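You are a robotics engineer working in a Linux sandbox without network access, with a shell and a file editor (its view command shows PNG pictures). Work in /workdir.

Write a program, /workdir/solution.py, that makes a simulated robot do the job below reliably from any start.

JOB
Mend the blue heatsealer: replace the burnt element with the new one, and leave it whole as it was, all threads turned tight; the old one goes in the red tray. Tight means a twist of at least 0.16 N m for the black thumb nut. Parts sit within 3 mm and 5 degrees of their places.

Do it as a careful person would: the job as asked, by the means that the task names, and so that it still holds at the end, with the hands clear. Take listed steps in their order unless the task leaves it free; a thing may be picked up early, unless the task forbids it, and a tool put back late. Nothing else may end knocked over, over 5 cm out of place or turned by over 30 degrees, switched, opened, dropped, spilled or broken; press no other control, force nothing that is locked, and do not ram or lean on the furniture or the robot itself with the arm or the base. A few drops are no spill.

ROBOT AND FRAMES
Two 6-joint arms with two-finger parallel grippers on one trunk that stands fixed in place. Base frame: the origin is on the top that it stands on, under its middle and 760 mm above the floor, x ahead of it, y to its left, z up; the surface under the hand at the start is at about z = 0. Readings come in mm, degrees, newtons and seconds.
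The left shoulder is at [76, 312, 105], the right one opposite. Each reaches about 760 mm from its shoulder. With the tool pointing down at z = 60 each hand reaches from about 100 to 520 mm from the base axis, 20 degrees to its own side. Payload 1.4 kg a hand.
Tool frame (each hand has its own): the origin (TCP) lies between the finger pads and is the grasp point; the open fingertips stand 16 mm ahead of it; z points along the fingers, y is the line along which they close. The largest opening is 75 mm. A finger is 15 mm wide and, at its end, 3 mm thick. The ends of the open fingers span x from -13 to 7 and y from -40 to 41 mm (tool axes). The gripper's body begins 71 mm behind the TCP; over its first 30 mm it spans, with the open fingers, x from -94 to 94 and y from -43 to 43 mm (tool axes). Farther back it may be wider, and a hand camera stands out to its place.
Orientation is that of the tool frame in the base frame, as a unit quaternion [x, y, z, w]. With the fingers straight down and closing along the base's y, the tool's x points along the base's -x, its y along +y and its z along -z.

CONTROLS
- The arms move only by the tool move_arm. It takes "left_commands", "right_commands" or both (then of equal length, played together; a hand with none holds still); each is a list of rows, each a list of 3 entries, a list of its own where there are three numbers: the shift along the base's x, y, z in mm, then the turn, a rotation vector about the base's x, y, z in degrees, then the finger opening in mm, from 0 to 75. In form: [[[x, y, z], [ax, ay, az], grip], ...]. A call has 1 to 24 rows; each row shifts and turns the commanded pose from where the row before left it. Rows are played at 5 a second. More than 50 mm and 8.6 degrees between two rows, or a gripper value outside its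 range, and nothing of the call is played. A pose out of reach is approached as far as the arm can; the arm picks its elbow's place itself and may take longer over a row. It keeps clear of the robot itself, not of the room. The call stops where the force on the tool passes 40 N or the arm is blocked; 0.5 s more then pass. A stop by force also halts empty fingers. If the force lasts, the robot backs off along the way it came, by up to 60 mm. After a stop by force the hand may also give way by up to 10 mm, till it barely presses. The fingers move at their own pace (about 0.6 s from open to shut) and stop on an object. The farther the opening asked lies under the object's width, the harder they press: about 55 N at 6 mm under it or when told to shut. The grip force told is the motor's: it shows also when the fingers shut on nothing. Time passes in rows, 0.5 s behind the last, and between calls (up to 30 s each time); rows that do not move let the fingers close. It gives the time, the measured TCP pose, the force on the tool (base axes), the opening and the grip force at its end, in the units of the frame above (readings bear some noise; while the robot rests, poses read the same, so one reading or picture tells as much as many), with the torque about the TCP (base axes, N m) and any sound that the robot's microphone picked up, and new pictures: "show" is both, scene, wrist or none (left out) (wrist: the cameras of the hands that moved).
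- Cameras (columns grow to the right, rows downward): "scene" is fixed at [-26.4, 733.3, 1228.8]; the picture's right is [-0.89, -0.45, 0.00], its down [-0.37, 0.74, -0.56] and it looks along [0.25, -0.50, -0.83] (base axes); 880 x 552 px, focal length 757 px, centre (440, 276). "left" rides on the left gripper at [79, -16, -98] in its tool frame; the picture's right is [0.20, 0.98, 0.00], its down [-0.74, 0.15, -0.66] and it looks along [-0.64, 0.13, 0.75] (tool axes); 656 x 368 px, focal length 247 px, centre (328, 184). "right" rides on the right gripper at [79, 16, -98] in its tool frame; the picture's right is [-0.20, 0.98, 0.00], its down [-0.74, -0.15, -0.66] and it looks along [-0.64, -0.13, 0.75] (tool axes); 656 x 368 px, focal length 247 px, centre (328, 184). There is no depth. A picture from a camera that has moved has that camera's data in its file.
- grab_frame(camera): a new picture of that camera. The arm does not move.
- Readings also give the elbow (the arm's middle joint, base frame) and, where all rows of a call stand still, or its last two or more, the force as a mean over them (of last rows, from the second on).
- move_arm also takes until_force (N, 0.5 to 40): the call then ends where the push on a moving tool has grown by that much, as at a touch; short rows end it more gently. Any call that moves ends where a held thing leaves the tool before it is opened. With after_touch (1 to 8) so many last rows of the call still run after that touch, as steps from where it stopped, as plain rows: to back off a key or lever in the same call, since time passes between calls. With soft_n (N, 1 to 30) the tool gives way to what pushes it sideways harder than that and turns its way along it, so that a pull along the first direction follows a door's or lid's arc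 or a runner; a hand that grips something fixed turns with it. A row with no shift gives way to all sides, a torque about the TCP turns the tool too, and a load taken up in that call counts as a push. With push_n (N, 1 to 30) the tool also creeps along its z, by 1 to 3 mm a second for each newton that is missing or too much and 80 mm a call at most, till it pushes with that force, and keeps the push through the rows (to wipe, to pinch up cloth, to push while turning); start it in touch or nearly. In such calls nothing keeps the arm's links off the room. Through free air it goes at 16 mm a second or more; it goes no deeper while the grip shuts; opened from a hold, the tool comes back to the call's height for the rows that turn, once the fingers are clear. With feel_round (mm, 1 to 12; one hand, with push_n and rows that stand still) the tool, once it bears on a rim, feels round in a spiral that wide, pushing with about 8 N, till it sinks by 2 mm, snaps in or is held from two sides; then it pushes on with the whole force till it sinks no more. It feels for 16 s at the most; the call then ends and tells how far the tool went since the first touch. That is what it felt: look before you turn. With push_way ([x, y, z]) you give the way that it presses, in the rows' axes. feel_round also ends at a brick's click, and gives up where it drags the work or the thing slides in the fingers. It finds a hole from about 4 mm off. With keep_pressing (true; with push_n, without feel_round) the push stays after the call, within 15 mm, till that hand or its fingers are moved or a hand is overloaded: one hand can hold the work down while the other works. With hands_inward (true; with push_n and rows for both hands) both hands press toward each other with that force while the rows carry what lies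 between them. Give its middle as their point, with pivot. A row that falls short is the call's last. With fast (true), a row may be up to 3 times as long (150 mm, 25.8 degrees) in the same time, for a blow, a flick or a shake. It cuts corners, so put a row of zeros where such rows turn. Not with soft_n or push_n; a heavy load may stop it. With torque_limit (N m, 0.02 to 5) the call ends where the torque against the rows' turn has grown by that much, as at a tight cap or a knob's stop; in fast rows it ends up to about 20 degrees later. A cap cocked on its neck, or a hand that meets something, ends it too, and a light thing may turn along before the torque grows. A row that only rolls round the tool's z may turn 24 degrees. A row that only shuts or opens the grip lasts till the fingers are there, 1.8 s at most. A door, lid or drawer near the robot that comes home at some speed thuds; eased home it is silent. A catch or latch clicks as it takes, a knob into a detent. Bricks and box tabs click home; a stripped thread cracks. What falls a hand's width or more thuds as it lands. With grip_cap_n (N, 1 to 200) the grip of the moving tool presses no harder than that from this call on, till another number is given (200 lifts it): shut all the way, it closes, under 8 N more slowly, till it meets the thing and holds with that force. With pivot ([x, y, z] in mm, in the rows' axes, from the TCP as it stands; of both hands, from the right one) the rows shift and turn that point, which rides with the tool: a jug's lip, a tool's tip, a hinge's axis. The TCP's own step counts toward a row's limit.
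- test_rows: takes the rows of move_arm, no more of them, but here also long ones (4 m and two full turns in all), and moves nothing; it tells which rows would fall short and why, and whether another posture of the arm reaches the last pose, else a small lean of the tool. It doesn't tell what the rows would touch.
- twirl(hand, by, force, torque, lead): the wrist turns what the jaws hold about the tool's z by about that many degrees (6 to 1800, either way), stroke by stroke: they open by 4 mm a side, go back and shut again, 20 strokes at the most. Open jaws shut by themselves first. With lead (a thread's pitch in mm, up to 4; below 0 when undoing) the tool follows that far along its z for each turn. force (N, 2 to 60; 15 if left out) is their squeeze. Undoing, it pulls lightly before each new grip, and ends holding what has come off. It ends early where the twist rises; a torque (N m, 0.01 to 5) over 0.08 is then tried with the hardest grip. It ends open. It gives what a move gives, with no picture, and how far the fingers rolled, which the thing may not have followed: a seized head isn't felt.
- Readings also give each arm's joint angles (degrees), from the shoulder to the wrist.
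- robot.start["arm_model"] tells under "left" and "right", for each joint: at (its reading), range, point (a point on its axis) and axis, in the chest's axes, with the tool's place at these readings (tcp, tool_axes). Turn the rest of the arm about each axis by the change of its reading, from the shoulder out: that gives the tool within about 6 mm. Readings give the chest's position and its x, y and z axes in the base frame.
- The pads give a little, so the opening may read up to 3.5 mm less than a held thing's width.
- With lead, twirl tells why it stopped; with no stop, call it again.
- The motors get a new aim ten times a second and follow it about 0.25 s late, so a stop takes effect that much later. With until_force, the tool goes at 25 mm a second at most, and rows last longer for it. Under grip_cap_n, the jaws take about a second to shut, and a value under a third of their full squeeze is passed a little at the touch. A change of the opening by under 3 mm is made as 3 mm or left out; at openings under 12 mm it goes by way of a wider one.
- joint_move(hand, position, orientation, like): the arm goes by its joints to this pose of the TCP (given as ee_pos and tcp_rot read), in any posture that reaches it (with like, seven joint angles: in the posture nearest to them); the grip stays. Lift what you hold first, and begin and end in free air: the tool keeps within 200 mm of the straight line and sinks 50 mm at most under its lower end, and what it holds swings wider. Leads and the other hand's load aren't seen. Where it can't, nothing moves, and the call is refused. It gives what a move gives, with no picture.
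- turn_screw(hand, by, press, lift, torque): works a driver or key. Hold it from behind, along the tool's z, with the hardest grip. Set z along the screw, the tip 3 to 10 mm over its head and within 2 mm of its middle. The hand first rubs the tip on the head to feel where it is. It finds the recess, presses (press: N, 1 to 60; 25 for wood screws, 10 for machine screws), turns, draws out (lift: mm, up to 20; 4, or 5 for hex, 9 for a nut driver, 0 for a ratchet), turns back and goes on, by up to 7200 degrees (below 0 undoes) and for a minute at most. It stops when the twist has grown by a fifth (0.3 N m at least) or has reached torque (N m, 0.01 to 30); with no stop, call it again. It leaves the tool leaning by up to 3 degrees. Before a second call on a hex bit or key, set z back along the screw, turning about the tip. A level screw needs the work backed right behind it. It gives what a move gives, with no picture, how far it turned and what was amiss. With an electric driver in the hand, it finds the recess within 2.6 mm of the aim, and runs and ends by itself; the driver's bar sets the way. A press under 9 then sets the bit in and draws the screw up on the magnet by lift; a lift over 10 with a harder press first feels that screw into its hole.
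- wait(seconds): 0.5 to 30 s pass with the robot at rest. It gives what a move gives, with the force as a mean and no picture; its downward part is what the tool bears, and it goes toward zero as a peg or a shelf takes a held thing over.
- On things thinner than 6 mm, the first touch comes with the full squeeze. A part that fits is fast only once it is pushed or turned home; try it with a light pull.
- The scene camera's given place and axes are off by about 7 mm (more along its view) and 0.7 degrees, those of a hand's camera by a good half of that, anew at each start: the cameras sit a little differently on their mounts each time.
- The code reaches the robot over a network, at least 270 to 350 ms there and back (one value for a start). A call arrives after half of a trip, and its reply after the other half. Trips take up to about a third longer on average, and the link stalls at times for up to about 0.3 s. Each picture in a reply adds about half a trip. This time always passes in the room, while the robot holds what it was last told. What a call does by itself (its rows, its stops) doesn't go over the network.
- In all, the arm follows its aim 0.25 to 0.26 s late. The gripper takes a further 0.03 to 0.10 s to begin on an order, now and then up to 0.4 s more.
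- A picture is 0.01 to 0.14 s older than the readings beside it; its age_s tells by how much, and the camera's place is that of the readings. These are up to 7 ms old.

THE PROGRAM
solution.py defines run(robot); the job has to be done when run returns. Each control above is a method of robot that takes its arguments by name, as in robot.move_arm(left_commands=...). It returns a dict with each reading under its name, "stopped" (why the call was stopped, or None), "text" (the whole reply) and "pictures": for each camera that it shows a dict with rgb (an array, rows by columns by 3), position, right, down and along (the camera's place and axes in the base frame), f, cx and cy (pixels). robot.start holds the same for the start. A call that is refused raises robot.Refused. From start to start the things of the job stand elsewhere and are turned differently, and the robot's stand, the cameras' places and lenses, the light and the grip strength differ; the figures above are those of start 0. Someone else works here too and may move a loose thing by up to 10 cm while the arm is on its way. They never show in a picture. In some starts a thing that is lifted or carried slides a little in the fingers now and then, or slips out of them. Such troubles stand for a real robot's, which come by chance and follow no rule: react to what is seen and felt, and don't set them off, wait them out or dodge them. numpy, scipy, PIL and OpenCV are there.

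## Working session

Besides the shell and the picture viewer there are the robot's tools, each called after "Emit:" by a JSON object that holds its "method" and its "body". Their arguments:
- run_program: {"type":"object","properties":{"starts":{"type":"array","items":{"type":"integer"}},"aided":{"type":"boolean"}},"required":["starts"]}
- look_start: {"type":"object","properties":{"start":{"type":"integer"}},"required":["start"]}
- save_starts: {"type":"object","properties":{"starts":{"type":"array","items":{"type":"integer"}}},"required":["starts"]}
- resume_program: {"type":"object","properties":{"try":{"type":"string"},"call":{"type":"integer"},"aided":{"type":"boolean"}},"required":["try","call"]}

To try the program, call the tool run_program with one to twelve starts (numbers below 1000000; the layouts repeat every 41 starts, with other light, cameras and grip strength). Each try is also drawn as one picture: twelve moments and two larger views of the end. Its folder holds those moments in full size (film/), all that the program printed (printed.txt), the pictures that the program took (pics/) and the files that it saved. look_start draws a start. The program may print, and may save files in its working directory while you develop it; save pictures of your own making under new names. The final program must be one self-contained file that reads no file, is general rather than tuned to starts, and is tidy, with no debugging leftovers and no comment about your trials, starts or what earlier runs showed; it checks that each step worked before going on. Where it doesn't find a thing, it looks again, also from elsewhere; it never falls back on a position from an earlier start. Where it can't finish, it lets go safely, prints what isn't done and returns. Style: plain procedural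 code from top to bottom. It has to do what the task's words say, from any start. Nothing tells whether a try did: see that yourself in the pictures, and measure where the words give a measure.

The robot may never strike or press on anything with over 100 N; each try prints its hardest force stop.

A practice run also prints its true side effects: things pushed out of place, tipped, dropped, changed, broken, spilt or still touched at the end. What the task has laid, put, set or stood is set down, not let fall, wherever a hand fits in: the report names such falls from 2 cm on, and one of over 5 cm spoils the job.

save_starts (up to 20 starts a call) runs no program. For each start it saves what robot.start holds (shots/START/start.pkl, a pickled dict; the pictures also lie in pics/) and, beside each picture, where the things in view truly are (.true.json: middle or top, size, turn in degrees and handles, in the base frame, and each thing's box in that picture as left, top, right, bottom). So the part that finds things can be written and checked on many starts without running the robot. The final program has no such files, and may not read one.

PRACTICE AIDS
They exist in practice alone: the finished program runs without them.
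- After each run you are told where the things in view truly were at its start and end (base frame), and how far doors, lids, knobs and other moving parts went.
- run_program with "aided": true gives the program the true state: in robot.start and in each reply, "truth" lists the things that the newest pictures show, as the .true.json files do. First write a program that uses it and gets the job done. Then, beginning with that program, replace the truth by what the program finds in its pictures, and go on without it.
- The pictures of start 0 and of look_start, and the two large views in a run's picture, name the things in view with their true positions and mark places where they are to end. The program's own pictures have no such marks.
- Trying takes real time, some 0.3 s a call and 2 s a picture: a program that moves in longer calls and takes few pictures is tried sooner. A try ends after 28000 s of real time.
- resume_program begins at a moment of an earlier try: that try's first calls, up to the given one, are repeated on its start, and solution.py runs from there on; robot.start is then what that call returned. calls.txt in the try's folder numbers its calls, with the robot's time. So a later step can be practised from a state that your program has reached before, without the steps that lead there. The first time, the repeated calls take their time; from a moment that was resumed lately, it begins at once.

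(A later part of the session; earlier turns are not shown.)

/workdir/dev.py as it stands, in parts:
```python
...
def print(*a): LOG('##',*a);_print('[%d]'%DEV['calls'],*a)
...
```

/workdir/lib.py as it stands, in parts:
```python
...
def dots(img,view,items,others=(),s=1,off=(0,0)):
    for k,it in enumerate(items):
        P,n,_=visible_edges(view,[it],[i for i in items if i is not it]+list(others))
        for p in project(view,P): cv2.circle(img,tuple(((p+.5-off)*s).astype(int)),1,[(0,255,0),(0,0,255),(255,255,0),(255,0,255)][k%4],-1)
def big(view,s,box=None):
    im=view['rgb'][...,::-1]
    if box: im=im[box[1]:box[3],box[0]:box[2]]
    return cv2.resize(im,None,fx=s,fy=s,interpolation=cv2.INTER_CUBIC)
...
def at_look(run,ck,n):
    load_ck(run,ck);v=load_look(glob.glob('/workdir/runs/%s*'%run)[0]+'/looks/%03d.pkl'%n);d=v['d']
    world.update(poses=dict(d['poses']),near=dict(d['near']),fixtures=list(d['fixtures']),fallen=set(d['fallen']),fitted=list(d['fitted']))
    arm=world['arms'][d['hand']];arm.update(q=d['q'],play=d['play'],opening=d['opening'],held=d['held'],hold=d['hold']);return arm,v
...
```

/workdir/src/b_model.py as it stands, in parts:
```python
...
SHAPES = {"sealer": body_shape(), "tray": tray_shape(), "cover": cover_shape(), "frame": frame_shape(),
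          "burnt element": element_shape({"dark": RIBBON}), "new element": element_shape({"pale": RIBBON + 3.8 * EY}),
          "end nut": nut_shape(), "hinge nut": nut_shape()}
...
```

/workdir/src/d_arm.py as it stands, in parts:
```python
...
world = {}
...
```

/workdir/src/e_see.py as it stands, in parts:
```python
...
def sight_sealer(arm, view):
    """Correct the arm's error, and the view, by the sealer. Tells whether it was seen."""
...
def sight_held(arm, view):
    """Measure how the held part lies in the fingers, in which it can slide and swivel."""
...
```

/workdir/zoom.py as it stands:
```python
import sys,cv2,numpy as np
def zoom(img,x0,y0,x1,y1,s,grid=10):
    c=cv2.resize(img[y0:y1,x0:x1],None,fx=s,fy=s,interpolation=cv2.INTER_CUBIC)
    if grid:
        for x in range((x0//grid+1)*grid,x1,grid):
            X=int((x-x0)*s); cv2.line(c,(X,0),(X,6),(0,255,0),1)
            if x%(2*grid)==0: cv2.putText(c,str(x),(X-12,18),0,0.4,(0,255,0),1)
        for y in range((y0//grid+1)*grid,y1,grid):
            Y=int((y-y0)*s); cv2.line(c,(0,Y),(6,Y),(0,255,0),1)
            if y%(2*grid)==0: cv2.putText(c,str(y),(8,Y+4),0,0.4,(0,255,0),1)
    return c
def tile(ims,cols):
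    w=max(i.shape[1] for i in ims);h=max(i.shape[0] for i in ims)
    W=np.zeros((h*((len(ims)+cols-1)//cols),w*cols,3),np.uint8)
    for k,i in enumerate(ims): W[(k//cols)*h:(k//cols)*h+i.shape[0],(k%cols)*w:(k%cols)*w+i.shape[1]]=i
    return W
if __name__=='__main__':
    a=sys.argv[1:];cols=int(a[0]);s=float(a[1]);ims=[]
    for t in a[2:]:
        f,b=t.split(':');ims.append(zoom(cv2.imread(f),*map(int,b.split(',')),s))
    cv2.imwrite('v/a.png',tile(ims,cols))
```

Emit:
{"method": "run_program", "body": {"starts": [0,4,6,8,18,22], "aided": true}}

```text
start 0: the program ran to its end; ended at 1143 s after 774 calls; force stops 0; side effects: none; picture: runs/018_start0/film.png
truly, at the start (base frame, mm): element middle [260.0, -130.0, 18.0], turned -90.0 degrees; brown element cover middle [400.0, 38.0, 65.0], turned -90.0 degrees; clamp frame middle [400.0, 38.0, 68.0], turned -90.0 degrees; black thumb nut middle [400.0, 152.0, 73.0], turned -90.0 degrees; black thumb nut middle [400.0, -76.0, 73.0], turned -90.0 degrees; burnt element middle [400.0, 38.0, 64.0], turned -90.0 degrees; scrap tray top [440.0, -270.0, 4.0], turned 0.0 degrees; red tray middle [440.0, -270.0, 11.0], turned 0.0 degrees; blue heatsealer middle [394.0, 154.0, 167.0], turned -90.0 degrees; filled white mailer middle [427.0, 841.0, 23.0], turned 90.0 degrees
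truly, at the end (base frame, mm): element middle [399.0, 38.0, 64.0], turned -90.0 degrees; brown element cover middle [300.0, 79.0, 5.0], turned -90.0 degrees; clamp frame middle [230.0, 132.0, 6.0], turned -89.0 degrees; black thumb nut middle [303.0, 225.0, 8.0], turned -90.0 degrees; black thumb nut middle [388.0, -153.0, 8.0], turned -101.0 degrees; burnt element middle [435.0, -272.0, 8.0], turned 180.0 degrees; scrap tray top [440.0, -270.0, 4.0], turned 0.0 degrees; blue heatsealer middle [394.0, 153.0, 167.0], turned -90.0 degrees; red tray middle [440.0, -270.0, 11.0], turned 0.0 degrees; leaflet middle [738.0, 10.0, 133.0], turned -96.0 degrees; filled white mailer middle [427.0, 841.0, 23.0], turned 90.0 degrees
[512] trouble: the new element does not go on
[768] trouble: the right hand cannot reach where it has to
[769] trouble: the right hand cannot reach where it has to
[770] trouble: the right hand cannot reach where it has to
[771] trouble: the right hand cannot reach where it has to
[772] trouble: the right hand cannot reach where it has to
[773] trouble: the right hand cannot reach where it has to
[774] trouble: the right hand cannot reach where it has to
[774] NOT DONE 6

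start 4: the program ran to its end; ended at 501 s after 248 calls; force stops 0; side effects: element burnt is still touched; picture: runs/018_start4/film.png
truly, at the start (base frame, mm): element middle [260.0, -80.0, 18.0], turned -90.0 degrees; brown element cover middle [400.0, 88.0, 65.0], turned -90.0 degrees; clamp frame middle [400.0, 88.0, 68.0], turned -90.0 degrees; black thumb nut middle [400.0, 202.0, 73.0], turned -90.0 degrees; black thumb nut middle [400.0, -26.0, 73.0], turned -90.0 degrees; burnt element middle [400.0, 88.0, 64.0], turned -90.0 degrees; scrap tray top [440.0, -220.0, 4.0], turned 0.0 degrees; blue heatsealer middle [394.0, 204.0, 167.0], turned -90.0 degrees; red tray middle [440.0, -220.0, 11.0], turned 0.0 degrees; leaflet middle [732.0, 31.0, 133.0], turned -102.0 degrees
truly, at the end (base frame, mm): element middle [260.0, -80.0, 18.0], turned -90.0 degrees; brown element cover middle [301.0, 128.0, 5.0], turned -90.0 degrees; clamp frame middle [234.0, 183.0, 6.0], turned -90.0 degrees; black thumb nut middle [295.0, 275.0, 8.0], turned -89.0 degrees; black thumb nut middle [390.0, -102.0, 8.0], turned -139.0 degrees; burnt element middle [400.0, -222.0, 20.0], turned -180.0 degrees; red tray middle [444.0, -217.0, 11.0], turned 0.0 degrees; blue heatsealer middle [394.0, 203.0, 167.0], turned -90.0 degrees; filled white mailer middle [427.0, 891.0, 23.0], turned 90.0 degrees
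[226] trouble: the right hand fell short
[248] trouble: the tray is out of reach
[248] trouble: there is no free place for the burnt element
[248] trouble: there is no free place for the burnt element
[248] trouble: there is no free place for the burnt element
[248] trouble: there is no free place for the burnt element
[248] trouble: there is no free place for the burnt element
[248] trouble: there is no free place for the burnt element
[248] NOT DONE 5

start 6: the program ran to its end; ended at 693 s after 402 calls; force stops 0; side effects: none; picture: runs/018_start6/film.png
truly, at the start (base frame, mm): element middle [210.0, -130.0, 18.0], turned -90.0 degrees; brown element cover middle [350.0, 38.0, 65.0], turned -90.0 degrees; clamp frame middle [350.0, 38.0, 68.0], turned -90.0 degrees; black thumb nut middle [350.0, 152.0, 73.0], turned -90.0 degrees; black thumb nut middle [350.0, -76.0, 73.0], turned -90.0 degrees; burnt element middle [350.0, 38.0, 64.0], turned -90.0 degrees; scrap tray top [390.0, -270.0, 4.0], turned 0.0 degrees; red tray middle [390.0, -270.0, 11.0], turned 0.0 degrees; blue heatsealer middle [344.0, 154.0, 167.0], turned -90.0 degrees; leaflet middle [554.0, 16.0, 133.0], turned -91.0 degrees; bead basin middle [726.0, 406.0, 36.0], turned -84.0 degrees
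truly, at the end (base frame, mm): element middle [350.0, 39.0, 64.0], turned -90.0 degrees; brown element cover middle [275.0, 106.0, 5.0], turned -90.0 degrees; clamp frame middle [183.0, 132.0, 6.0], turned -90.0 degrees; black thumb nut middle [254.0, 225.0, 8.0], turned -96.0 degrees; black thumb nut middle [341.0, -152.0, 8.0], turned -11.0 degrees; burnt element middle [393.0, -271.0, 8.0], turned 180.0 degrees; scrap tray top [390.0, -270.0, 4.0], turned 0.0 degrees; blue heatsealer middle [344.0, 153.0, 167.0], turned -90.0 degrees; leaflet middle [554.0, 16.0, 133.0], turned -91.0 degrees; red tray middle [390.0, -270.0, 11.0], turned 0.0 degrees; filled white mailer middle [377.0, 841.0, 23.0], turned 90.0 degrees
[400] trouble: the right hand cannot get at the cover
[402] trouble: the right hand cannot get at the cover
[402] trouble: the right hand cannot get at the cover
[402] trouble: the right hand cannot get at the cover
[402] trouble: the right hand cannot get at the cover
[402] trouble: the right hand cannot get at the cover
[402] trouble: the right hand cannot get at the cover
[402] trouble: the right hand cannot get at the cover
[402] NOT DONE 7

start 8: the program ran to its end; ended at 659 s after 331 calls; force stops 0; side effects: none; picture: runs/018_start8/film.png
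truly, at the start (base frame, mm): element middle [210.0, -230.0, 18.0], turned -90.0 degrees; brown element cover middle [350.0, -62.0, 65.0], turned -90.0 degrees; clamp frame middle [350.0, -62.0, 68.0], turned -90.0 degrees; black thumb nut middle [350.0, 52.0, 73.0], turned -90.0 degrees; black thumb nut middle [350.0, -176.0, 73.0], turned -90.0 degrees; burnt element middle [350.0, -62.0, 64.0], turned -90.0 degrees; scrap tray top [390.0, -370.0, 4.0], turned 0.0 degrees; red tray middle [390.0, -370.0, 11.0], turned 0.0 degrees; leaflet middle [542.0, -80.0, 133.0], turned -97.0 degrees; blue heatsealer middle [344.0, 54.0, 167.0], turned -90.0 degrees; bead basin middle [726.0, 306.0, 36.0], turned -84.0 degrees; bag of mixed beads middle [726.0, 306.0, 20.0], turned 90.0 degrees; bag of mixed beads middle [737.0, 324.0, 55.0], turned 140.0 degrees; cream flask middle [722.0, 472.0, 73.0], turned 90.0 degrees; filled white mailer middle [377.0, 741.0, 23.0], turned 90.0 degrees
truly, at the end (base frame, mm): element middle [350.0, -61.0, 64.0], turned -90.0 degrees; brown element cover middle [349.0, -61.0, 65.0], turned -90.0 degrees; clamp frame middle [350.0, -61.0, 68.0], turned -90.0 degrees; black thumb nut middle [255.0, 124.0, 8.0], turned -91.0 degrees; black thumb nut middle [340.0, -252.0, 8.0], turned -15.0 degrees; burnt element middle [394.0, -372.0, 8.0], turned 180.0 degrees; scrap tray top [390.0, -370.0, 4.0], turned 0.0 degrees; blue heatsealer middle [344.0, 53.0, 167.0], turned -90.0 degrees; leaflet middle [542.0, -80.0, 133.0], turned -97.0 degrees; red tray middle [390.0, -370.0, 11.0], turned 0.0 degrees; filled white mailer middle [377.0, 741.0, 23.0], turned 90.0 degrees
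[331] Traceback (most recent call last):
  File "solution.py", line 1723, in run
    if not persist(step,world['arms'][hand],name): print('NOT DONE',index);break
           ~~~~~~~^^^^^^^^^^^^^^^^^^^^^^^^^^^^^^^
  File "solution.py", line 1713, in persist
    checkpoint(str(i));LOG('=====',STEPS[i][0]);return _persist(step,arm,name)
                                                       ~~~~~~~~^^^^^^^^^^^^^^^
  File "solution.py", line 1620, in persist
    step(arm, name)
    ~~~~^^^^^^^^^^^
  File "solution.py", line 1593, in screw_on
    put_on(arm, name)
    ~~~~~~^^^^^^^^^^^
  File "solution.py", line 1574, in put_on
    grip = approach(arm, name, seat)
  File "solution.py", line 1202, in approach
    grip = choose_grip(arm, name, goal)
  File "solution.py", line 1691, in g
    r=f(*a,**k);m=after(r,b,*a,**k)
  File "solution.py", line 1182, in choose_grip
    if all(can_grip(arm, name, at @ grip) for at in [T @ turn] + goals):
       ~~~^^^^^^^^^^^^^^^^^^^^^^^^^^^^^^^^^^^^^^^^^^^^^^^^^^^^^^^^^^^^^
  File "solution.py", line 1182, in <genexpr>
    if all(can_grip(arm, name, at @ grip) for at in [T @ turn] + goals):
           ~~~~~~~~^^^^^^^^^^^^^^^^^^^^^^
  File "solution.py", line 1171, in can_grip
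    skip = [name] + ["rest"] * (name == "new element") + ["frame"] * (name in NUTS and tool[2, 3] > DECK)
                                                         ~~~~~~~~~~^~~~~~~~~~~~~~~~~~~~~~~~~~~~~~~~~~~~~~
TypeError: can't multiply sequence by non-int of type 'numpy.bool'

start 18: the program ran to its end; ended at 173 s after 65 calls; force stops 0; side effects: none; picture: runs/018_start18/film.png
truly, at the start (base frame, mm): element middle [210.0, -180.0, 18.0], turned -90.0 degrees; brown element cover middle [350.0, -12.0, 65.0], turned -90.0 degrees; clamp frame middle [350.0, -12.0, 68.0], turned -90.0 degrees; black thumb nut middle [350.0, 102.0, 73.0], turned -90.0 degrees; black thumb nut middle [350.0, -126.0, 73.0], turned -90.0 degrees; burnt element middle [350.0, -12.0, 64.0], turned -90.0 degrees; scrap tray top [390.0, -320.0, 4.0], turned 0.0 degrees; red tray middle [390.0, -320.0, 11.0], turned 0.0 degrees; blue heatsealer middle [344.0, 104.0, 167.0], turned -90.0 degrees; leaflet middle [644.0, -76.0, 133.0], turned -94.0 degrees; bead basin middle [726.0, 356.0, 36.0], turned -84.0 degrees; bag of mixed beads middle [726.0, 356.0, 20.0], turned 90.0 degrees
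truly, at the end (base frame, mm): element middle [210.0, -180.0, 18.0], turned -90.0 degrees; brown element cover middle [350.0, -12.0, 65.0], turned -90.0 degrees; clamp frame middle [350.0, -12.0, 68.0], turned -90.0 degrees; black thumb nut middle [350.0, 102.0, 73.0], turned -90.0 degrees; black thumb nut middle [326.0, -208.0, 8.0], turned -2.0 degrees; burnt element middle [350.0, -12.0, 64.0], turned -90.0 degrees; scrap tray top [390.0, -320.0, 4.0], turned 0.0 degrees; blue heatsealer middle [344.0, 103.0, 167.0], turned -90.0 degrees; red tray middle [390.0, -320.0, 11.0], turned 0.0 degrees; bead basin middle [726.0, 356.0, 36.0], turned -84.0 degrees; bag of mixed beads middle [726.0, 356.0, 20.0], turned 90.0 degrees; leaflet middle [644.0, -76.0, 133.0], turned -94.0 degrees
[59] trouble: the end nut slipped out of the fingers
[65] Traceback (most recent call last):
  File "solution.py", line 1723, in run
    if not persist(step,world['arms'][hand],name): print('NOT DONE',index);break
           ~~~~~~~^^^^^^^^^^^^^^^^^^^^^^^^^^^^^^^
  File "solution.py", line 1713, in persist
    checkpoint(str(i));LOG('=====',STEPS[i][0]);return _persist(step,arm,name)
                                                       ~~~~~~~~^^^^^^^^^^^^^^^
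  File "solution.py", line 1620, in persist
    step(arm, name)
    ~~~~^^^^^^^^^^^
  File "solution.py", line 1546, in take_off
    approach(arm, name)
    ~~~~~~~~^^^^^^^^^^^
  File "solution.py", line 1202, in approach
    grip = choose_grip(arm, name, goal)
  File "solution.py", line 1691, in g
    r=f(*a,**k);m=after(r,b,*a,**k)
  File "solution.py", line 1182, in choose_grip
    if all(can_grip(arm, name, at @ grip) for at in [T @ turn] + goals):
       ~~~^^^^^^^^^^^^^^^^^^^^^^^^^^^^^^^^^^^^^^^^^^^^^^^^^^^^^^^^^^^^^
  File "solution.py", line 1182, in <genexpr>
    if all(can_grip(arm, name, at @ grip) for at in [T @ turn] + goals):
           ~~~~~~~~^^^^^^^^^^^^^^^^^^^^^^
  File "solution.py", line 1171, in can_grip
    skip = [name] + ["rest"] * (name == "new element") + ["frame"] * (name in NUTS and tool[2, 3] > DECK)
                                                         ~~~~~~~~~~^~~~~~~~~~~~~~~~~~~~~~~~~~~~~~~~~~~~~~
TypeError: can't multiply sequence by non-int of type 'numpy.bool'

start 22: the program ran to its end; ended at 2503 s after 1922 calls; force stops 0; side effects: none; picture: runs/018_start22/film.png
truly, at the start (base frame, mm): element middle [210.0, -80.0, 18.0], turned -90.0 degrees; brown element cover middle [350.0, 88.0, 65.0], turned -90.0 degrees; clamp frame middle [350.0, 88.0, 68.0], turned -90.0 degrees; black thumb nut middle [350.0, 202.0, 73.0], turned -90.0 degrees; black thumb nut middle [350.0, -26.0, 73.0], turned -90.0 degrees; burnt element middle [350.0, 88.0, 64.0], turned -90.0 degrees; scrap tray top [390.0, -220.0, 4.0], turned 0.0 degrees; red tray middle [390.0, -220.0, 11.0], turned 0.0 degrees; blue heatsealer middle [344.0, 204.0, 167.0], turned -90.0 degrees; bead basin middle [726.0, 456.0,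 36.0], turned -84.0 degrees; bag of mixed beads middle [726.0, 456.0, 20.0], turned 90.0 degrees; leaflet middle [681.0, 31.0, 133.0], turned -89.0 degrees; bag of mixed beads middle [737.0, 474.0, 55.0], turned 140.0 degrees
truly, at the end (base frame, mm): element middle [166.0, -82.0, 4.0], turned -90.0 degrees; brown element cover middle [250.0, 129.0, 5.0], turned -90.0 degrees; clamp frame middle [182.0, 183.0, 6.0], turned -90.0 degrees; black thumb nut middle [254.0, 275.0, 8.0], turned -84.0 degrees; black thumb nut middle [339.0, -102.0, 8.0], turned -132.0 degrees; burnt element middle [393.0, -222.0, 8.0], turned 180.0 degrees; scrap tray top [390.0, -220.0, 4.0], turned 0.0 degrees; red tray middle [390.0, -220.0, 11.0], turned 0.0 degrees; blue heatsealer middle [344.0, 204.0, 167.0], turned -90.0 degrees; filled white mailer middle [377.0, 891.0, 23.0], turned 90.0 degrees
[493] trouble: the right hand cannot reach where it has to
[719] trouble: the right hand cannot reach where it has to
[971] trouble: the right hand cannot reach where it has to
[1161] trouble: the right hand cannot reach where it has to
[1386] trouble: the right hand cannot reach where it has to
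[1667] trouble: the right hand cannot reach where it has to
[1907] trouble: the right hand cannot reach where it has to
[1922] trouble: the new element slipped out of the fingers
[1922] NOT DONE 6
```

```bash
cd /workdir; awk '/checkpoint 6/,0' runs/018_start8/log.txt | cut -c1-200 | head -130
```

```text
[205|475] == checkpoint 6 call 205 look 41
[205|475] ===== fit the new element
[205|475]   grip new element x -45 pitch 20 at (-168.0 140.6 14.7|0.2 0.0 -0.1)
[205|475]   plan 4
[207|482]   look 42 sealer sp 2.4 [ 0.4 -0.1  0.1  0.1 -0.3  0.2] 0.98 n135
[207|482]     check new element True 0.94 n195 (-168.4 140.5 14.7|-0.1 0.1 -0.1) [([210.0, -230.0, 18.0], -90.0, 0)]
[209|485]   look 43 sealer sp 2.0 [ 0.4 -0.1 -0.1 -0.  -0.   0.1] 0.99 n122
[209|485]     check new element True 0.96 n211 (-168.9 140.7 15.0|-0.1 0.2 -0.1) [([210.0, -230.0, 18.0], -90.0, 0)]
[214|492]   look 44 sealer sp 2.0 [ 0.4  0.  -0.2  0.   0.1  0.1] 0.97 n140
[214|492]     held new element 0.92 n106 (-168.4 139.9 24.4|-0.1 0.1 0.0) slid [ 0.3 -0.3  0.2 -0.   0.1  0. ] [([211.0, -230.0, 27.0], -90.0, 0)]
[214|492]   took new element opening 10.7 {7 calls}
[215|498]   carried to (0.0 0.0 78.0|0.0 0.0 0.0) at (-0.7 1.2 85.6|0.3 0.2 0.4) {1 calls}
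[217|501]   look 45 sealer sp 1.8 [ 0.2 -0.3  0.2  0.  -0.  -0.1] 1.00 n102
[217|501]     held new element 0.93 n111 (-1.1 0.1 80.7|0.3 -2.0 -0.0) slid [ 0.3 -0.   0.2  0.  -0.3 -0. ] [([350.0, -63.0, 84.0], -90.0, 2)]
[222|507]       creep True want [ 0.1  0.  13.5 -0.1 -0.  20.5] got [ 0.2 -0.1 14.4  0.1 -0.3 21.2] F [ 1.3 -0.3 -0.6] {5 calls}
[223|508]   look 46 sealer sp 1.8 [-0.1  0.3  0.2  0.   0.  -0. ] 1.00 n101
[223|508]     held new element 0.92 n106 (-0.1 -0.3 77.7|0.1 -2.2 -0.1) slid [-0.1 -0.   0.1  0.  -0.  -0. ] [([351.0, -62.0, 81.0], -90.0, 2)]
[224|509]       creep True want [ 0.1  0.  13.5 -0.1 -0.  20.5] got [ 0.  -0.4 14.3 -0.1 -0.4 21.2] F [ 0.3  0.6 -0.6] {1 calls}
[226|512]       creep True want [ 0.1  0.  11.2 -0.1 -0.  18.2] got [ 0.3 -0.2 11.1  0.2 -0.  18. ] F [ 1.   1.2 -0.2] {2 calls}
[227|513]       creep True want [ 0.1  0.   8.8 -0.1 -0.  15.8] got [-0.   0.4  9.4 -0.2  0.4 16.3] F [ 1.  -0.5  0. ] {1 calls}
[230|516]       creep False want [ 0.1  0.   6.5 -0.1 -0.  13.5] got [-0.2  0.6  5.2 -0.3  0.7 12.2] F [-1.1 -0.9 -0.7] {3 calls}
[231|517]   look 47 sealer sp 1.8 [ 0.2  0.1 -0.2  0.   0.  -0. ] 0.98 n112
[231|517]     held new element 0.93 n107 (-0.5 0.8 68.9|0.1 -2.1 0.0) slid [-0.2  0.   0.   0.   0.1 -0.1] [([349.0, -62.0, 72.0], -90.0, 2)]
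[231|517]   sink (6.5, 13.5) True {7 calls}
[232|519]       creep True want [ 0.   0.   6.5 -0.  -0.  11.2] got [-0.5  0.5  6.5 -0.6  0.6 12. ] F [-0.9 -0.9 -0.1] {1 calls}
[233|520]       creep True want [ 0.   0.   6.5 -0.  -0.   8.8] got [0.2 0.1 6.9 0.2 0.2 9.6] F [-1.2 -1.8 -0.9] {1 calls}
[236|523]       creep False want [ 0.  -0.   6.5  0.   0.   6.5] got [ 0.1  0.   6.5  0.1 -0.6  5.1] F [ 0.9 -0.5  0.3] {3 calls}
[237|524]   look 48 sealer sp 1.8 [ 0.   0.2  0.1  0.   0.1 -0. ] 0.98 n107
[237|524]     held new element 0.93 n107 (0.1 -0.1 65.9|0.3 0.4 -0.2) slid [-0.   0.   0.1  0.  -0.1  0. ] [([350.0, -62.0, 69.0], -90.0, 1)]
[237|524]   sink (6.5, 6.5) True {6 calls}
[238|526]       creep True want [ 0.  -0.   4.3  0.   0.   4.3] got [0.1 0.3 4.5 0.1 0.5 3.7] F [ 0.7  0.5 -0.3] {1 calls}
[241|529]       creep False want [ 0.  -0.   2.2  0.   0.   2.2] got [0.2 0.  1.8 0.2 0.5 1.6] F [-1.1 -2.  -0.8] {3 calls}
[244|532]       creep False want [ 0. -0.  0.  0.  0.  0.] got [0.7 0.4 0.9 0.7 1.  1.1] F [-0.3 -1.3  0.6] {3 calls}
[245|534]   look 49 sealer sp 1.7 [-0.2  0.5 -0.4  0.   0.1  0. ] 0.99 n116
[245|534]     held new element 0.88 n103 (0.3 0.4 61.6|0.0 -0.2 0.2) slid [ 0.   0.   0.2  0.  -0.1  0. ] [([350.0, -61.0, 64.0], -90.0, 0)]
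[245|534]   sink (0.0, 0.0) True {8 calls}
[248|538]   look 50 sealer sp 1.8 [-0.4 -0.1  0.3  0.   0.   0.1] 0.98 n107
[248|538]     check new element True 0.96 n199 (0.3 0.2 61.1|-0.7 0.3 0.2) [([350.0, -61.0, 64.0], -90.0, 0)]
[248|538] == checkpoint 7 call 248 look 50
[248|538] ===== fit the cover
[248|538]   grip cover x -45 pitch 20 at (41.6 99.9 -0.5|-0.2 -0.1 -0.2)
[248|538]   plan 4
[250|543]   look 51 sealer sp 1.8 [-0.2 -0.3  0.3 -0.1 -0.1  0.1] 0.98 n226
[250|543]     check cover True 0.98 n175 (41.6 100.0 -0.5|-0.2 -0.1 -0.1) [([250.0, -21.0, 5.0], -90.0, 0)]
[252|546]   look 52 sealer sp 1.8 [-0.3  0.2 -0.9  0.1 -0.5  0. ] 0.88 n181
[252|546]     check cover True 0.93 n161 (41.5 100.0 -0.1|0.1 -0.1 -0.2) [([250.0, -21.0, 5.0], -90.0, 0)]
[256|552]   look 53 sealer sp 1.8 [ 0.4 -0.1 -0.7 -0.  -0.3  0. ] 0.90 n191
[256|552]     held cover 0.97 n98 (42.5 99.3 10.3|-0.1 -0.1 -0.2) slid [ 0.3 -0.3  1.5 -0.2 -0.2  0. ] [([251.0, -19.0, 15.0], -90.0, 0)]
[256|552]   took cover opening 16.6 {6 calls}
[257|557]   carried to (0.0 0.2 73.5|0.0 0.0 0.2) at (-1.0 -0.4 83.3|0.2 0.2 0.2) {1 calls}
[259|559]   look 54 sealer sp 1.8 [0.1 0.1 0.1 0.  0.1 0. ] 0.93 n141
[259|559]     held cover 0.93 n94 (-2.3 0.0 76.6|0.2 -1.9 0.3) slid [-1.2  0.   0.1  0.3  0.  -0. ] [([350.0, -63.0, 81.0], -90.0, 2)]
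[265|566]       creep True want [ 0.1  0.   9.  -0.1  0.5 16. ] got [ 0.7 -0.2  8.8  0.5  0.2 15.8] F [0.4 0.9 1. ] {6 calls}
[266|568]   look 55 sealer sp 1.8 [0.2 0.3 0.2 0.1 0.1 0. ] 0.93 n137
[266|568]     held cover 0.90 n93 (0.2 -0.0 72.1|0.2 -2.3 0.1) slid [-0.  -0.   0.1  0.2 -0.  -0. ] [([350.0, -60.0, 77.0], -90.0, 2)]
[267|569]       creep True want [ 0.1  0.   9.  -0.1  0.5 16. ] got [ 0.2 -0.2  8.5  0.   0.  15.6] F [0.7 0.4 0.7] {1 calls}
[269|572]       creep True want [ 0.1  0.   6.7 -0.1  0.5 13.7] got [-0.  -0.3  6.6 -0.2  0.3 13.3] F [-0.2 -0.3 -0.4] {2 calls}
[271|574]       creep True want [ 0.1  0.   4.3 -0.1  0.5 11.3] got [ 0.3 -0.1  3.8  0.1  0.3 10.9] F [0.2 0.2 0.5] {2 calls}
[273|576]       creep True want [ 0.1  0.   2.  -0.1  0.5  9. ] got [0.4 0.1 1.7 0.3 0.6 8.5] F [0.3 0.1 0.5] {2 calls}
[274|577]   look 56 sealer sp 1.7 [ 0.   0.2  0.3  0.1  0.  -0. ] 0.93 n147
[274|577]     held cover 0.91 n89 (1.5 0.4 64.7|-0.0 -2.2 0.1) slid [ 1.1 -0.1 -0.1 -0.2  0.1 -0. ] [([350.0, -60.0, 70.0], -90.0, 2)]
[274|577]   sink (2.0, 9.0) True {7 calls}
[275|579]       creep True want [ 0.   0.   2.  -0.   0.5  6.7] got [0.8 0.2 1.1 0.7 0.7 6.9] F [-1.4 -0.6 -1. ] {1 calls}
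[277|581]       creep True want [ 0.   0.   2.  -0.   0.5  4.3] got [0.1 0.6 1.8 0.1 0.5 4.4] F [-0.7 -1.3 -0.2] {2 calls}
[278|582]       creep True want [ 0.   0.   2.  -0.   0.5  2. ] got [-0.2  0.1  1.9 -0.2 -0.   2.6] F [-1.7 -1.  -1. ] {1 calls}
[279|583]   look 57 sealer sp 1.7 [-0.1  0.2 -0.2  0.   0.1 -0. ] 0.94 n151
[279|583]     held cover 0.90 n88 (0.1 -0.3 62.7|0.1 -0.2 -0.1) slid [ 0.1 -0.  -0.1 -0.1 -0.  -0. ] [([350.0, -62.0, 68.0], -90.0, 0)]
[279|583]   sink (2.0, 2.0) True {5 calls}
[280|585]       creep True want [ 0.   0.   0.  -0.   0.5  0. ] got [0.5 0.  0.5 0.5 0.6 0.8] F [ 0.9  0.9 -0.2] {1 calls}
[281|586]   look 58 sealer sp 1.5 [-0.  -0.1  0.4  0.   0.   0.1] 0.97 n159
[281|586]     held cover 0.91 n89 (0.7 0.4 60.3|-0.1 -0.1 0.2) slid [ 0.1 -0.  -0.1 -0.1  0.  -0. ] [([350.0, -61.0, 65.0], -90.0, 0)]
[281|586]   sink (0.0, 0.0) True {2 calls}
[284|591]   look 59 sealer sp 1.8 [0.3 0.4 0.1 0.1 0.1 0. ] 0.93 n144
[284|591]     check cover True 0.98 n176 (0.6 0.5 59.9|-0.0 0.0 0.0) [([349.0, -61.0, 65.0], -90.0, 0)]
[284|591] == checkpoint 8 call 284 look 59
[284|591] ===== fit the frame
[284|591]   grip frame x -50 pitch 20 at (95.1 168.3 0.1|-0.1 -0.0 -0.0)
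[284|591]   plan 4
[286|596]   look 60 sealer sp 1.9 [-0.6  0.6 -1.4  0.  -0.2  0.1] 0.94 n210
[286|596]     check frame True 1.00 n275 (95.2 168.4 0.3|-0.1 0.0 -0.0) [([182.0, 33.0, 6.0], -90.0, 0)]
[288|599]   look 61 sealer sp 1.8 [ 0.2  0.1 -0.6  0.  -0.2  0. ] 0.92 n172
[288|599]     check frame True 0.96 n284 (95.1 168.6 0.5|-0.0 0.0 -0.0) [([182.0, 33.0, 6.0], -90.0, 0)]
[292|605]   look 62 sealer sp 1.8 [ 0.7 -0.1 -0.6 -0.  -0.3 -0. ] 0.90 n163
[292|605]     held frame 0.94 n253 (92.1 170.2 5.9|0.0 0.3 -0.1) slid [-0.6 -0.6 -0.1 -0.2 -0.2 -0.3] [([180.0, 30.0, 12.0], -90.0, 0)]
[292|605]   took frame opening 47.2 {6 calls}
[294|614]   carried to (0.0 0.0 83.5|0.0 0.0 0.0) at (-1.5 0.7 89.5|0.4 0.4 -0.2) {2 calls}
[296|616]   look 63 sealer sp 1.8 [0.2 0.3 0.3 0.  0.1 0.1] 0.93 n182
[296|616]     held frame 0.95 n255 (-1.8 0.4 84.6|0.2 -1.3 0.0) slid [-0. -0.  0.  0.  0.  0.] [([349.0, -64.0, 91.0], -90.0, 1)]
[299|620]       creep True want [ 0.1 -0.  17.  -0.1  0.  24. ] got [ 0.   0.2 17.6 -0.1 -0.2 24.4] F [ 0.6 -0.3 -1.5] {3 calls}
[300|621]   look 64 sealer sp 1.6 [-0.   0.5 -0.1 -0.1  0.1  0.1] 0.97 n172
[300|621]     held frame 0.94 n253 (-0.4 -0.0 82.9|-0.0 -1.7 -0.2) slid [-0. -0. -0. -0.  0.  0.] [([350.0, -62.0, 89.0], -90.0, 2)]
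[304|626]       creep True want [ 0.1 -0.  17.  -0.1  0.  24. ] got [ 0.1  0.2 17.3  0.   0.3 23.8] F [-0.2 -1.2 -1.8] {4 calls}
[305|627]       creep True want [ 0.1 -0.  14.7 -0.1  0.  21.7] got [ 0.4  0.  14.7  0.2  0.1 21.7] F [ 1.1  0.5 -0.6] {1 calls}
[308|631]       creep False want [ 0.1 -0.  12.3 -0.1  0.  19.3] got [ 0.2  0.3 11.9  0.1  0.3 18.7] F [ 0.6  0.6 -1.1] {3 calls}
[309|632]       creep True want [ 0.1 -0.  10.  -0.1  0.  17. ] got [ 0.4  0.2  9.5  0.3  0.6 16.5] F [-0.4 -0.2 -1.8] {1 calls}
[310|633]   look 65 sealer sp 1.7 [ 0.2 -0.   0.2  0.1  0.1 -0. ] 0.95 n204
[310|633]     held frame 0.97 n255 (0.4 0.6 74.7|0.1 -1.7 0.2) slid [ 0.1  0.  -0.1  0.1 -0.   0. ] [([349.0, -62.0, 81.0], -90.0, 2)]
[310|633]   sink (10.0, 17.0) True {6 calls}
[311|635]       creep True want [ 0.   0.  10.  -0.  -0.  14.7] got [-0.8 -0.2  9.4 -0.8 -0.1 14.7] F [-0.1  0.2 -0.4] {1 calls}
[314|638]       creep False want [ 0.   0.  10.  -0.  -0.  12.3] got [-0.5  0.8  9.9 -0.5  0.5 10.5] F [ 0.1 -0.4 -1.4] {3 calls}
[315|639]       creep True want [ 0. -0. 10.  0.  0. 10.] got [-0.4  0.7  9.6 -0.4  0.4 10.2] F [-1.1 -0.5 -0.5] {1 calls}
[316|640]   look 66 sealer sp 1.7 [ 0.3  0.2 -0.2 -0.   0.2  0.1] 0.94 n218
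[316|640]     held frame 0.96 n250 (-0.4 0.6 72.2|0.1 -0.1 -0.1) slid [-0.   0.   0.   0.1  0.   0. ] [([349.0, -62.0, 79.0], -90.0, 0)]
[316|640]   sink (10.0, 10.0) True {6 calls}
[319|644]       creep False want [ 0. -0.  8.  0.  0.  8.] got [-0.4  0.5  7.1 -0.4  1.   6.3] F [-0.5  0.1 -1.4] {3 calls}
[321|646]       creep True want [ 0. -0.  6.  0.  0.  6.] got [0.1 0.6 5.7 0.1 0.4 5.3] F [-1.4  0.3 -3.3] {2 calls}
[323|649]       creep True want [ 0. -0.  4.  0.  0.  4.] got [0.2 0.6 4.  0.2 0.7 3.7] F [ 1.4  0.8 -1. ] {2 calls}
[326|652]       creep False want [ 0. -0.  2.  0.  0.  2.] got [0.1 0.8 1.6 0.1 0.5 1.3] F [-0.2 -0.3 -1. ] {3 calls}
[327|653]       creep True want [ 0. -0.  0.  0.  0.  0.] got [ 0.5 -0.1  0.3  0.5  0.4  0.6] F [ 1.1  1.1 -0.4] {1 calls}
[328|654]   look 67 sealer sp 1.7 [-0.1 -0.   0.4  0.2 -0.  -0. ] 0.92 n240
[328|654]     held frame 0.95 n244 (0.5 0.1 62.1|-0.1 -0.1 0.1) slid [-0.  -0.   0.1 -0.  -0.  -0. ] [([350.0, -61.0, 68.0], -90.0, 0)]
[328|654]   sink (0.0, 0.0) True {12 calls}
[331|659]   look 68 sealer sp 1.8 [-0.1  0.2 -0.1 -0.   0.   0.1] 0.92 n261
[331|659]     check frame True 1.00 n269 (0.3 0.1 61.8|-0.1 0.0 0.2) [([350.0, -61.0, 68.0], -90.0, 0)]
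[331|659] == checkpoint 9 call 331 look 68
[331|659] ===== screw the end nut on
[331|659]   span -66 114
[331|659] ## Traceback (most recent call last):
  File "solution.py", line 1723, in run
    if not persist(step,world['arms'][hand],name): print('NOT DONE',index);break
           ~~~~~~~^^^^^^^^^^^^^^^^^^^^^^^^^^^^^^^
  File "solution.py", line 1713, in persist
    checkpoint(str(i));LOG('=====',STEPS[i][0]);return _persist(step,arm,name)
                                                       ~~~~~~~~^^^^^^^^^^^^^^^
  File "solution.py", line 1620, in persist
    step(arm, name)
    ~~~~^^^^^^^^^^^
  File "solution.py", line 1593, in screw_on
    put_on(arm, name)
    ~~~~~~^^^^^^^^^^^
```

```bash
cd /workdir && awk '/checkpoint 6/,0' runs/018_start0/log.txt | cut -c1-200 | head -90
```

```text
[218|479] == checkpoint 6 call 218 look 41
[218|479] ===== fit the new element
[218|479]   grip new element x -45 pitch 20 at (-167.3 140.3 13.9|-0.0 0.1 -0.3)
[218|479]   plan 4
[220|485]   look 42 sealer sp 2.3 [ 0.6  0.2  0.1  0.  -0.   0.2] 0.93 n123
[220|485]     check new element True 0.84 n192 (-168.3 139.7 14.6|0.1 0.1 -0.1) [([260.0, -130.0, 18.0], -90.0, 0)]
[222|487]   look 43 sealer sp 2.1 [ 0.5  0.1 -0.5  0.1  0.1  0.1] 0.92 n119
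[222|487]     check new element True 0.87 n187 (-169.0 140.0 15.3|0.3 0.2 -0.1) [([260.0, -130.0, 18.0], -90.0, 0)]
[229|497]   look 44 sealer sp 2.0 [ 0.6 -0.2 -0.6 -0.   0.   0. ] 0.85 n129
[229|497]     held new element 0.72 n91 (-169.0 139.2 24.4|-0.3 0.4 -0.1) slid [-0.8 -0.3  0.3 -0.1  0.5  0.1] [([261.0, -130.0, 26.0], -90.0, 0)]
[229|497]   took new element opening 10.9 {9 calls}
[230|503]   carried to (0.0 0.0 78.0|0.0 0.0 0.0) at (-0.1 1.3 86.7|-0.0 -0.2 0.4) {1 calls}
[232|506]   look 45 sealer sp 2.0 [ 0.2  0.1  0.2 -0.1  0.  -0.1] 0.90 n103
[232|506]     held new element 0.82 n100 (-1.6 0.0 78.9|0.2 -2.5 -0.4) slid [-0.1  0.2  0.9 -0.  -0.7  0.1] [([400.0, 37.0, 81.0], -91.0, 2)]
[238|513]       creep True want [ 0.1  0.  13.5 -0.1 -0.  20.5] got [ 0.7 -0.2 12.9  0.6  0.1 19.8] F [1.7 1.3 0.1] {6 calls}
[239|514]   look 46 sealer sp 1.9 [-0.1  0.3  0.1 -0.1  0.1 -0. ] 0.90 n93
[239|514]     held new element 0.83 n101 (0.6 0.1 77.1|-0.0 -2.8 0.3) slid [ 0.3  0.3  1.  -0.  -0.6  0.2] [([400.0, 39.0, 78.0], -90.0, 2)]
[248|524]       creep True want [ 0.1  0.  13.5 -0.1 -0.  20.5] got [ 0.   0.4 13.9 -0.1  0.  20.8] F [ 1.2  0.1 -0.4] {9 calls}
[251|527]       creep False want [ 0.1  0.  11.2 -0.1 -0.  18.2] got [-0.2  0.9  9.5 -0.3  1.3 16. ] F [-0.9 -1.  -1.1] {3 calls}
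[254|531]       creep False want [ 0.1  0.   8.8 -0.1 -0.  15.8] got [ 0.2  0.5  8.4  0.1  0.5 15.2] F [-0.7 -0.7 -0.9] {3 calls}
[255|532]       creep True want [ 0.1  0.   6.5 -0.1 -0.  13.5] got [ 0.3  0.   6.6  0.1  0.2 13.6] F [ 1.1  1.7 -0.5] {1 calls}
[256|533]   look 47 sealer sp 1.9 [ 0.2  0.4  0.  -0.1  0.2 -0. ] 0.94 n108
[256|533]     held new element 0.82 n94 (-0.3 0.8 70.5|0.1 -2.7 0.3) slid [-0.2  0.3  1.1  0.  -0.5  0.2] [([400.0, 38.0, 70.0], -90.0, 1)]
[256|533]   sink (6.5, 13.5) True {8 calls}
[259|536]       creep False want [ 0.  -0.   6.5 -0.   0.  11.2] got [ 0.   0.   5.7 -0.1  0.4 11.5] F [-1.5 -1.1 -0.6] {3 calls}
[262|540]       creep False want [ 0.  -0.   6.5 -0.   0.   8.8] got [ 0.1 -0.1  5.3  0.1  1.   7.1] F [1.1 0.9 0.8] {3 calls}
[264|542]       creep True want [ 0.  -0.   6.5 -0.   0.   6.5] got [ 0.  -0.2  6.5  0.   0.2  7.1] F [-1.6 -1.5 -0.4] {2 calls}
[265|543]   look 48 sealer sp 1.9 [ 0.2  0.3 -0.2 -0.   0.2 -0.1] 0.94 n104
[265|543]     held new element 0.83 n95 (-0.4 0.2 67.2|0.2 -0.2 0.2) slid [-0.2  0.1  0.3 -0.  -0.   0. ] [([400.0, 38.0, 67.0], -90.0, 2)]
[265|543]   sink (6.5, 6.5) True {9 calls}
[266|544]       creep True want [ 0.  -0.   4.3 -0.   0.   4.3] got [-0.2  0.3  4.2 -0.2  0.6  4.8] F [1.  0.5 2.4] {1 calls}
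[269|548]       creep False want [ 0.  -0.   2.2 -0.   0.   2.2] got [-0.2  0.2  2.9 -0.2  0.7  3.5] F [ 0.9 -1.7  3.4] {3 calls}
[272|551]       creep False want [ 0. -0.  0. -0.  0.  0.] got [-0.1  0.4  2.4 -0.1  0.8  2.6] F [ 0.8 -0.5  5.5] {3 calls}
[273|552]   look 49 sealer sp 1.8 [-0.1  0.3 -0.8 -0.1  0.3 -0. ] 0.93 n103
[273|552]     held new element 0.82 n97 (-0.1 0.3 64.3|-0.3 -1.8 0.1) slid [ 0.2 -0.   1.1 -0.1 -1.6  0. ] [([400.0, 38.0, 64.0], -90.0, 0)]
[276|556]       creep False want [ 0.   1.2 -1.  -0.   1.2 -1. ] got [-0.2  1.   2.5 -0.2  1.3  3. ] F [-1.  -2.1  5. ] {3 calls}
[279|559]       creep False want [ 0.  -1.2 -1.  -0.  -1.2 -1. ] got [-0.4  0.3  2.7 -0.4  0.6  2.4] F [-0.3  0.6  6.2] {3 calls}
[282|563]       creep False want [ 1.2  0.  -1.   1.2  0.  -1. ] got [0.3 0.9 2.2 0.3 1.3 2.3] F [ 0.9 -0.1  7.5] {3 calls}
[285|566]       creep False want [-1.2  0.  -1.  -1.2  0.  -1. ] got [-0.5  0.4  2.1 -0.5  0.8  3.4] F [0.1 0.3 0.7] {3 calls}
[288|569]       creep False want [ 0.   2.2 -1.  -0.   2.2 -1. ] got [-0.1  0.8  2.2 -0.1  0.9  3. ] F [-0.7 -3.   2.3] {3 calls}
[291|572]       creep False want [ 0.  -2.2 -1.  -0.  -2.2 -1. ] got [ 0.   0.4  2.1 -0.   0.8  2.5] F [-0.6 -1.3  5.7] {3 calls}
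[294|576]       creep False want [ 2.2 -0.  -1.   2.2  0.  -1. ] got [0.  0.9 2.2 0.  1.1 1.9] F [ 0.7 -0.9  6.9] {3 calls}
[297|579]       creep False want [-2.2  0.  -1.  -2.2  0.  -1. ] got [-1.   0.1  2.1 -1.   0.3  3. ] F [-0.9  0.6  3.9] {3 calls}
[297|579]   sink (0.0, 0.0) False {32 calls}
[299|582]   look 50 sealer sp 2.0 [ 0.2  0.   0.  -0.1  0.1 -0.1] 0.87 n88
[299|582]     held new element 0.80 n96 (-0.6 -1.8 79.9|-0.2 -3.5 -0.0) slid [ 0.4 -0.1  1.1 -0.1 -1.6 -0. ] [([402.0, 38.0, 79.0], -91.0, 1)]
[304|588]       creep True want [ 0.1  0.  13.5 -0.1 -0.  20.5] got [ 0.7 -0.5 12.9  0.6 -0.4 20.1] F [-0.7 -0.4 -1.6] {5 calls}
[305|589]   look 51 sealer sp 1.9 [-0.  -0.   0.2 -0.   0.1 -0. ] 0.82 n84
[305|589]     held new element 0.80 n96 (0.3 -0.9 76.3|-0.3 -2.2 -0.0) slid [ 0.  -0.   0.1 -0.1 -0.1 -0. ] [([401.0, 39.0, 76.0], -91.0, 0)]
[319|605]       creep False want [ 0.1  0.  13.5 -0.1 -0.  20.5] got [ 0.9 -0.2 12.6  0.7  0.2 20.1] F [ 0.8  1.7 -0.1] {14 calls}
[320|606]       creep True want [ 0.1  0.  11.2 -0.1 -0.  18.2] got [ 0.2  0.4 10.8  0.1  0.7 17.6] F [0.4 0.2 0.2] {1 calls}
[323|609]       creep False want [ 0.1  0.   8.8 -0.1 -0.  15.8] got [-0.2  0.2  7.6 -0.3  0.7 14.2] F [-0.2 -0.7 -1.1] {3 calls}
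[324|610]       creep True want [ 0.1  0.   6.5 -0.1 -0.  13.5] got [ 0.2  0.2  7.2  0.   0.6 13.9] F [3.1 0.5 0.1] {1 calls}
[325|611]   look 52 sealer sp 1.9 [ 0.3 -0.1 -0.  -0.1  0.2 -0.1] 0.91 n98
[325|611]     held new element 0.81 n94 (-0.0 0.5 70.8|0.0 -2.2 0.1) slid [-0.1  0.1  0.4 -0.1 -0.1  0. ] [([400.0, 38.0, 70.0], -90.0, 1)]
[325|611]   sink (6.5, 13.5) True {6 calls}
[328|615]       creep False want [ 0.  -0.   6.5 -0.   0.  11.2] got [ 0.2  0.6  6.5  0.1  0.9 10.4] F [-2.8 -1.5 -2. ] {3 calls}
[330|617]       creep True want [ 0.  -0.   6.5 -0.   0.   8.8] got [0.2 0.4 6.7 0.2 0.7 8.9] F [-1.6 -1.1 -1.2] {2 calls}
[333|620]       creep False want [ 0.  -0.   6.5 -0.   0.   6.5] got [0.1 0.1 8.2 0.1 0.5 8.6] F [-0.3 -0.1  0.4] {3 calls}
[334|622]   look 53 sealer sp 1.9 [-0.   0.  -0.4  0.1  0.1 -0.1] 0.87 n87
[334|622]     held new element 0.79 n91 (0.0 0.3 68.9|-0.2 -0.2 0.2) slid [-0.1  0.   0.2 -0.1 -0.1  0.1] [([400.0, 38.0, 68.0], -90.0, 2)]
[335|623]       creep True want [ 0.   0.   5.5 -0.   1.2  5.5] got [-0.1 -0.3  5.7 -0.1  1.1  6. ] F [1.3 0.1 1.3] {1 calls}
[336|624]   look 54 sealer sp 1.6 [ 0.  -0.1 -0.  -0.   0.1  0. ] 0.96 n98
[336|624]     held new element 0.85 n101 (-0.1 0.3 66.6|-0.1 -1.2 0.3) slid [-0.1 -0.1  0.8 -0.  -1.1 -0.1] [([400.0, 38.0, 66.0], -90.0, 1)]
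[336|624]   sink (6.5, 6.5) True {11 calls}
[339|628]       creep False want [ 0.  -0.   4.3 -0.   0.   4.3] got [0.2 0.3 6.  0.2 0.7 7. ] F [-1.8 -2.7  0.4] {3 calls}
[342|631]       creep False want [ 0.  -0.   2.2 -0.   0.   2.2] got [0.1 0.1 3.1 0.1 0.4 3. ] F [-2.6 -1.5 -0.1] {3 calls}
[345|634]       creep False want [ 0. -0.  0. -0.  0.  0.] got [0.  0.4 2.7 0.  0.8 2.5] F [-1.3 -0.6  5.3] {3 calls}
[346|636]   look 55 sealer sp 1.9 [-0.3  0.2 -0.8 -0.   0.2 -0. ] 0.92 n95
[346|636]     held new element 0.86 n102 (0.0 0.2 64.8|-0.2 -2.1 0.1) slid [ 0.1 -0.   1.5 -0.  -2.1  0. ] [([400.0, 38.0, 64.0], -90.0, 0)]
[349|639]       creep False want [ 0.   1.2 -1.  -0.   1.2 -1. ] got [0.  0.5 2.5 0.  0.7 3.5] F [-1.7 -1.8  2.2] {3 calls}
[352|643]       creep False want [ 0.  -1.2 -1.  -0.  -1.2 -1. ] got [-0.1 -0.   2.6 -0.1  0.6  2.9] F [-2.1 -1.5  3.8] {3 calls}
[355|646]       creep False want [ 1.2  0.  -1.   1.2  0.  -1. ] got [0.1 0.4 2.4 0.1 1.1 2.5] F [0.9 1.3 5.5] {3 calls}
[358|649]       creep False want [-1.2  0.  -1.  -1.2  0.  -1. ] got [-0.1  0.3  2.3 -0.2  0.8  3.4] F [-1.1 -0.3  4.8] {3 calls}
[361|652]       creep False want [ 0.   2.2 -1.  -0.   2.2 -1. ] got [0.  0.8 2.  0.  1.4 3.3] F [ 0.3 -0.7  5.6] {3 calls}
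[364|656]       creep False want [ 0.  -2.2 -1.  -0.  -2.2 -1. ] got [-0.1 -0.   2.9 -0.1  0.7  2.4] F [-2.3 -0.3  4. ] {3 calls}
[367|659]       creep False want [ 2.2 -0.  -1.   2.2  0.  -1. ] got [0.3 0.1 2.5 0.3 1.1 2.1] F [-0.1 -1.7  6.7] {3 calls}
[370|662]       creep False want [-2.2  0.  -1.  -2.2  0.  -1. ] got [-0.4 -0.2  2.5 -0.4  0.5  3.5] F [0.2 1.7 5.3] {3 calls}
[370|662]   sink (0.0, 0.0) False {34 calls}
[372|666]   look 56 sealer sp 2.0 [ 0.1 -0.6  0.3 -0.  -0.  -0. ] 0.87 n79
[372|666]     held new element 0.92 n111 (0.2 -2.1 81.7|-0.2 -3.5 -0.1) slid [ 0.2 -0.2  0.8 -0.1 -1.4 -0.1] [([402.0, 38.0, 81.0], -91.0, 2)]
[380|675]       creep True want [ 0.1  0.  13.5 -0.1 -0.  20.5] got [ 0.3  0.6 13.3  0.1  0.  20.2] F [ 0.7  0.5 -0.7] {8 calls}
[381|676]   look 57 sealer sp 2.0 [-0.5 -0.6  0.2  0.  -0.   0. ] 0.93 n79
[381|676]     held new element 0.89 n106 (0.6 -0.0 76.6|-0.1 -2.4 -0.1) slid [ 0.1 -0.  -0.2 -0.1 -0.1 -0. ] [([400.0, 38.0, 76.0], -91.0, 1)]
[395|692]       creep False want [ 0.1  0.  13.5 -0.1 -0.  20.5] got [ 0.4  0.1 13.3  0.3  0.3 20.2] F [ 0.1 -0.4 -0.8] {14 calls}
[397|694]       creep True want [ 0.1  0.  11.2 -0.1 -0.  18.2] got [ 0.3  0.4 12.1  0.2  0.2 18.9] F [ 1.4  0.9 -0.2] {2 calls}
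[398|695]       creep True want [ 0.1  0.   8.8 -0.1 -0.  15.8] got [ 0.   0.6  8.9 -0.1  0.4 15.4] F [ 1.3  1.4 -0.4] {1 calls}
[399|696]       creep True want [ 0.1  0.   6.5 -0.1 -0.  13.5] got [ 0.1  0.1  6.2 -0.   0.7 12.7] F [0.4 1.5 1. ] {1 calls}
[400|697]   look 58 sealer sp 1.9 [-0.  -0.1  0.  -0.   0.1  0. ] 0.88 n83
[400|697]     held new element 0.82 n102 (0.1 0.5 70.1|0.1 -2.5 0.2) slid [ 0.1  0.1  0.7 -0.  -0.4  0.1] [([400.0, 38.0, 69.0], -90.0, 1)]
```

```bash
cd /workdir && cat > t12.py <<'E'
from lib import *
ims=[]
for run,n in (('018_start0',44),('018_start0',46),('018_start0',49),('018_start8',46),('018_start22',47),('018_start6',47)):
    arm,v=at_look(run,6,n);sight_sealer(arm,v);print(arm['held'])
    if arm['held']: sight_held(arm,v)
    b=(240,0,420,260)
    im=big(v,2.8,b).copy()
    if arm['held']: dots(im,v,[(SHAPES['new element'],world['poses']['new element'])],s=2.8,off=b[:2])
    ims.append(im)
cv2.imwrite('v/a.png',tile(ims,3))
E
python t12.py
```

```text
new element
new element
new element
new element
new element
new element
```

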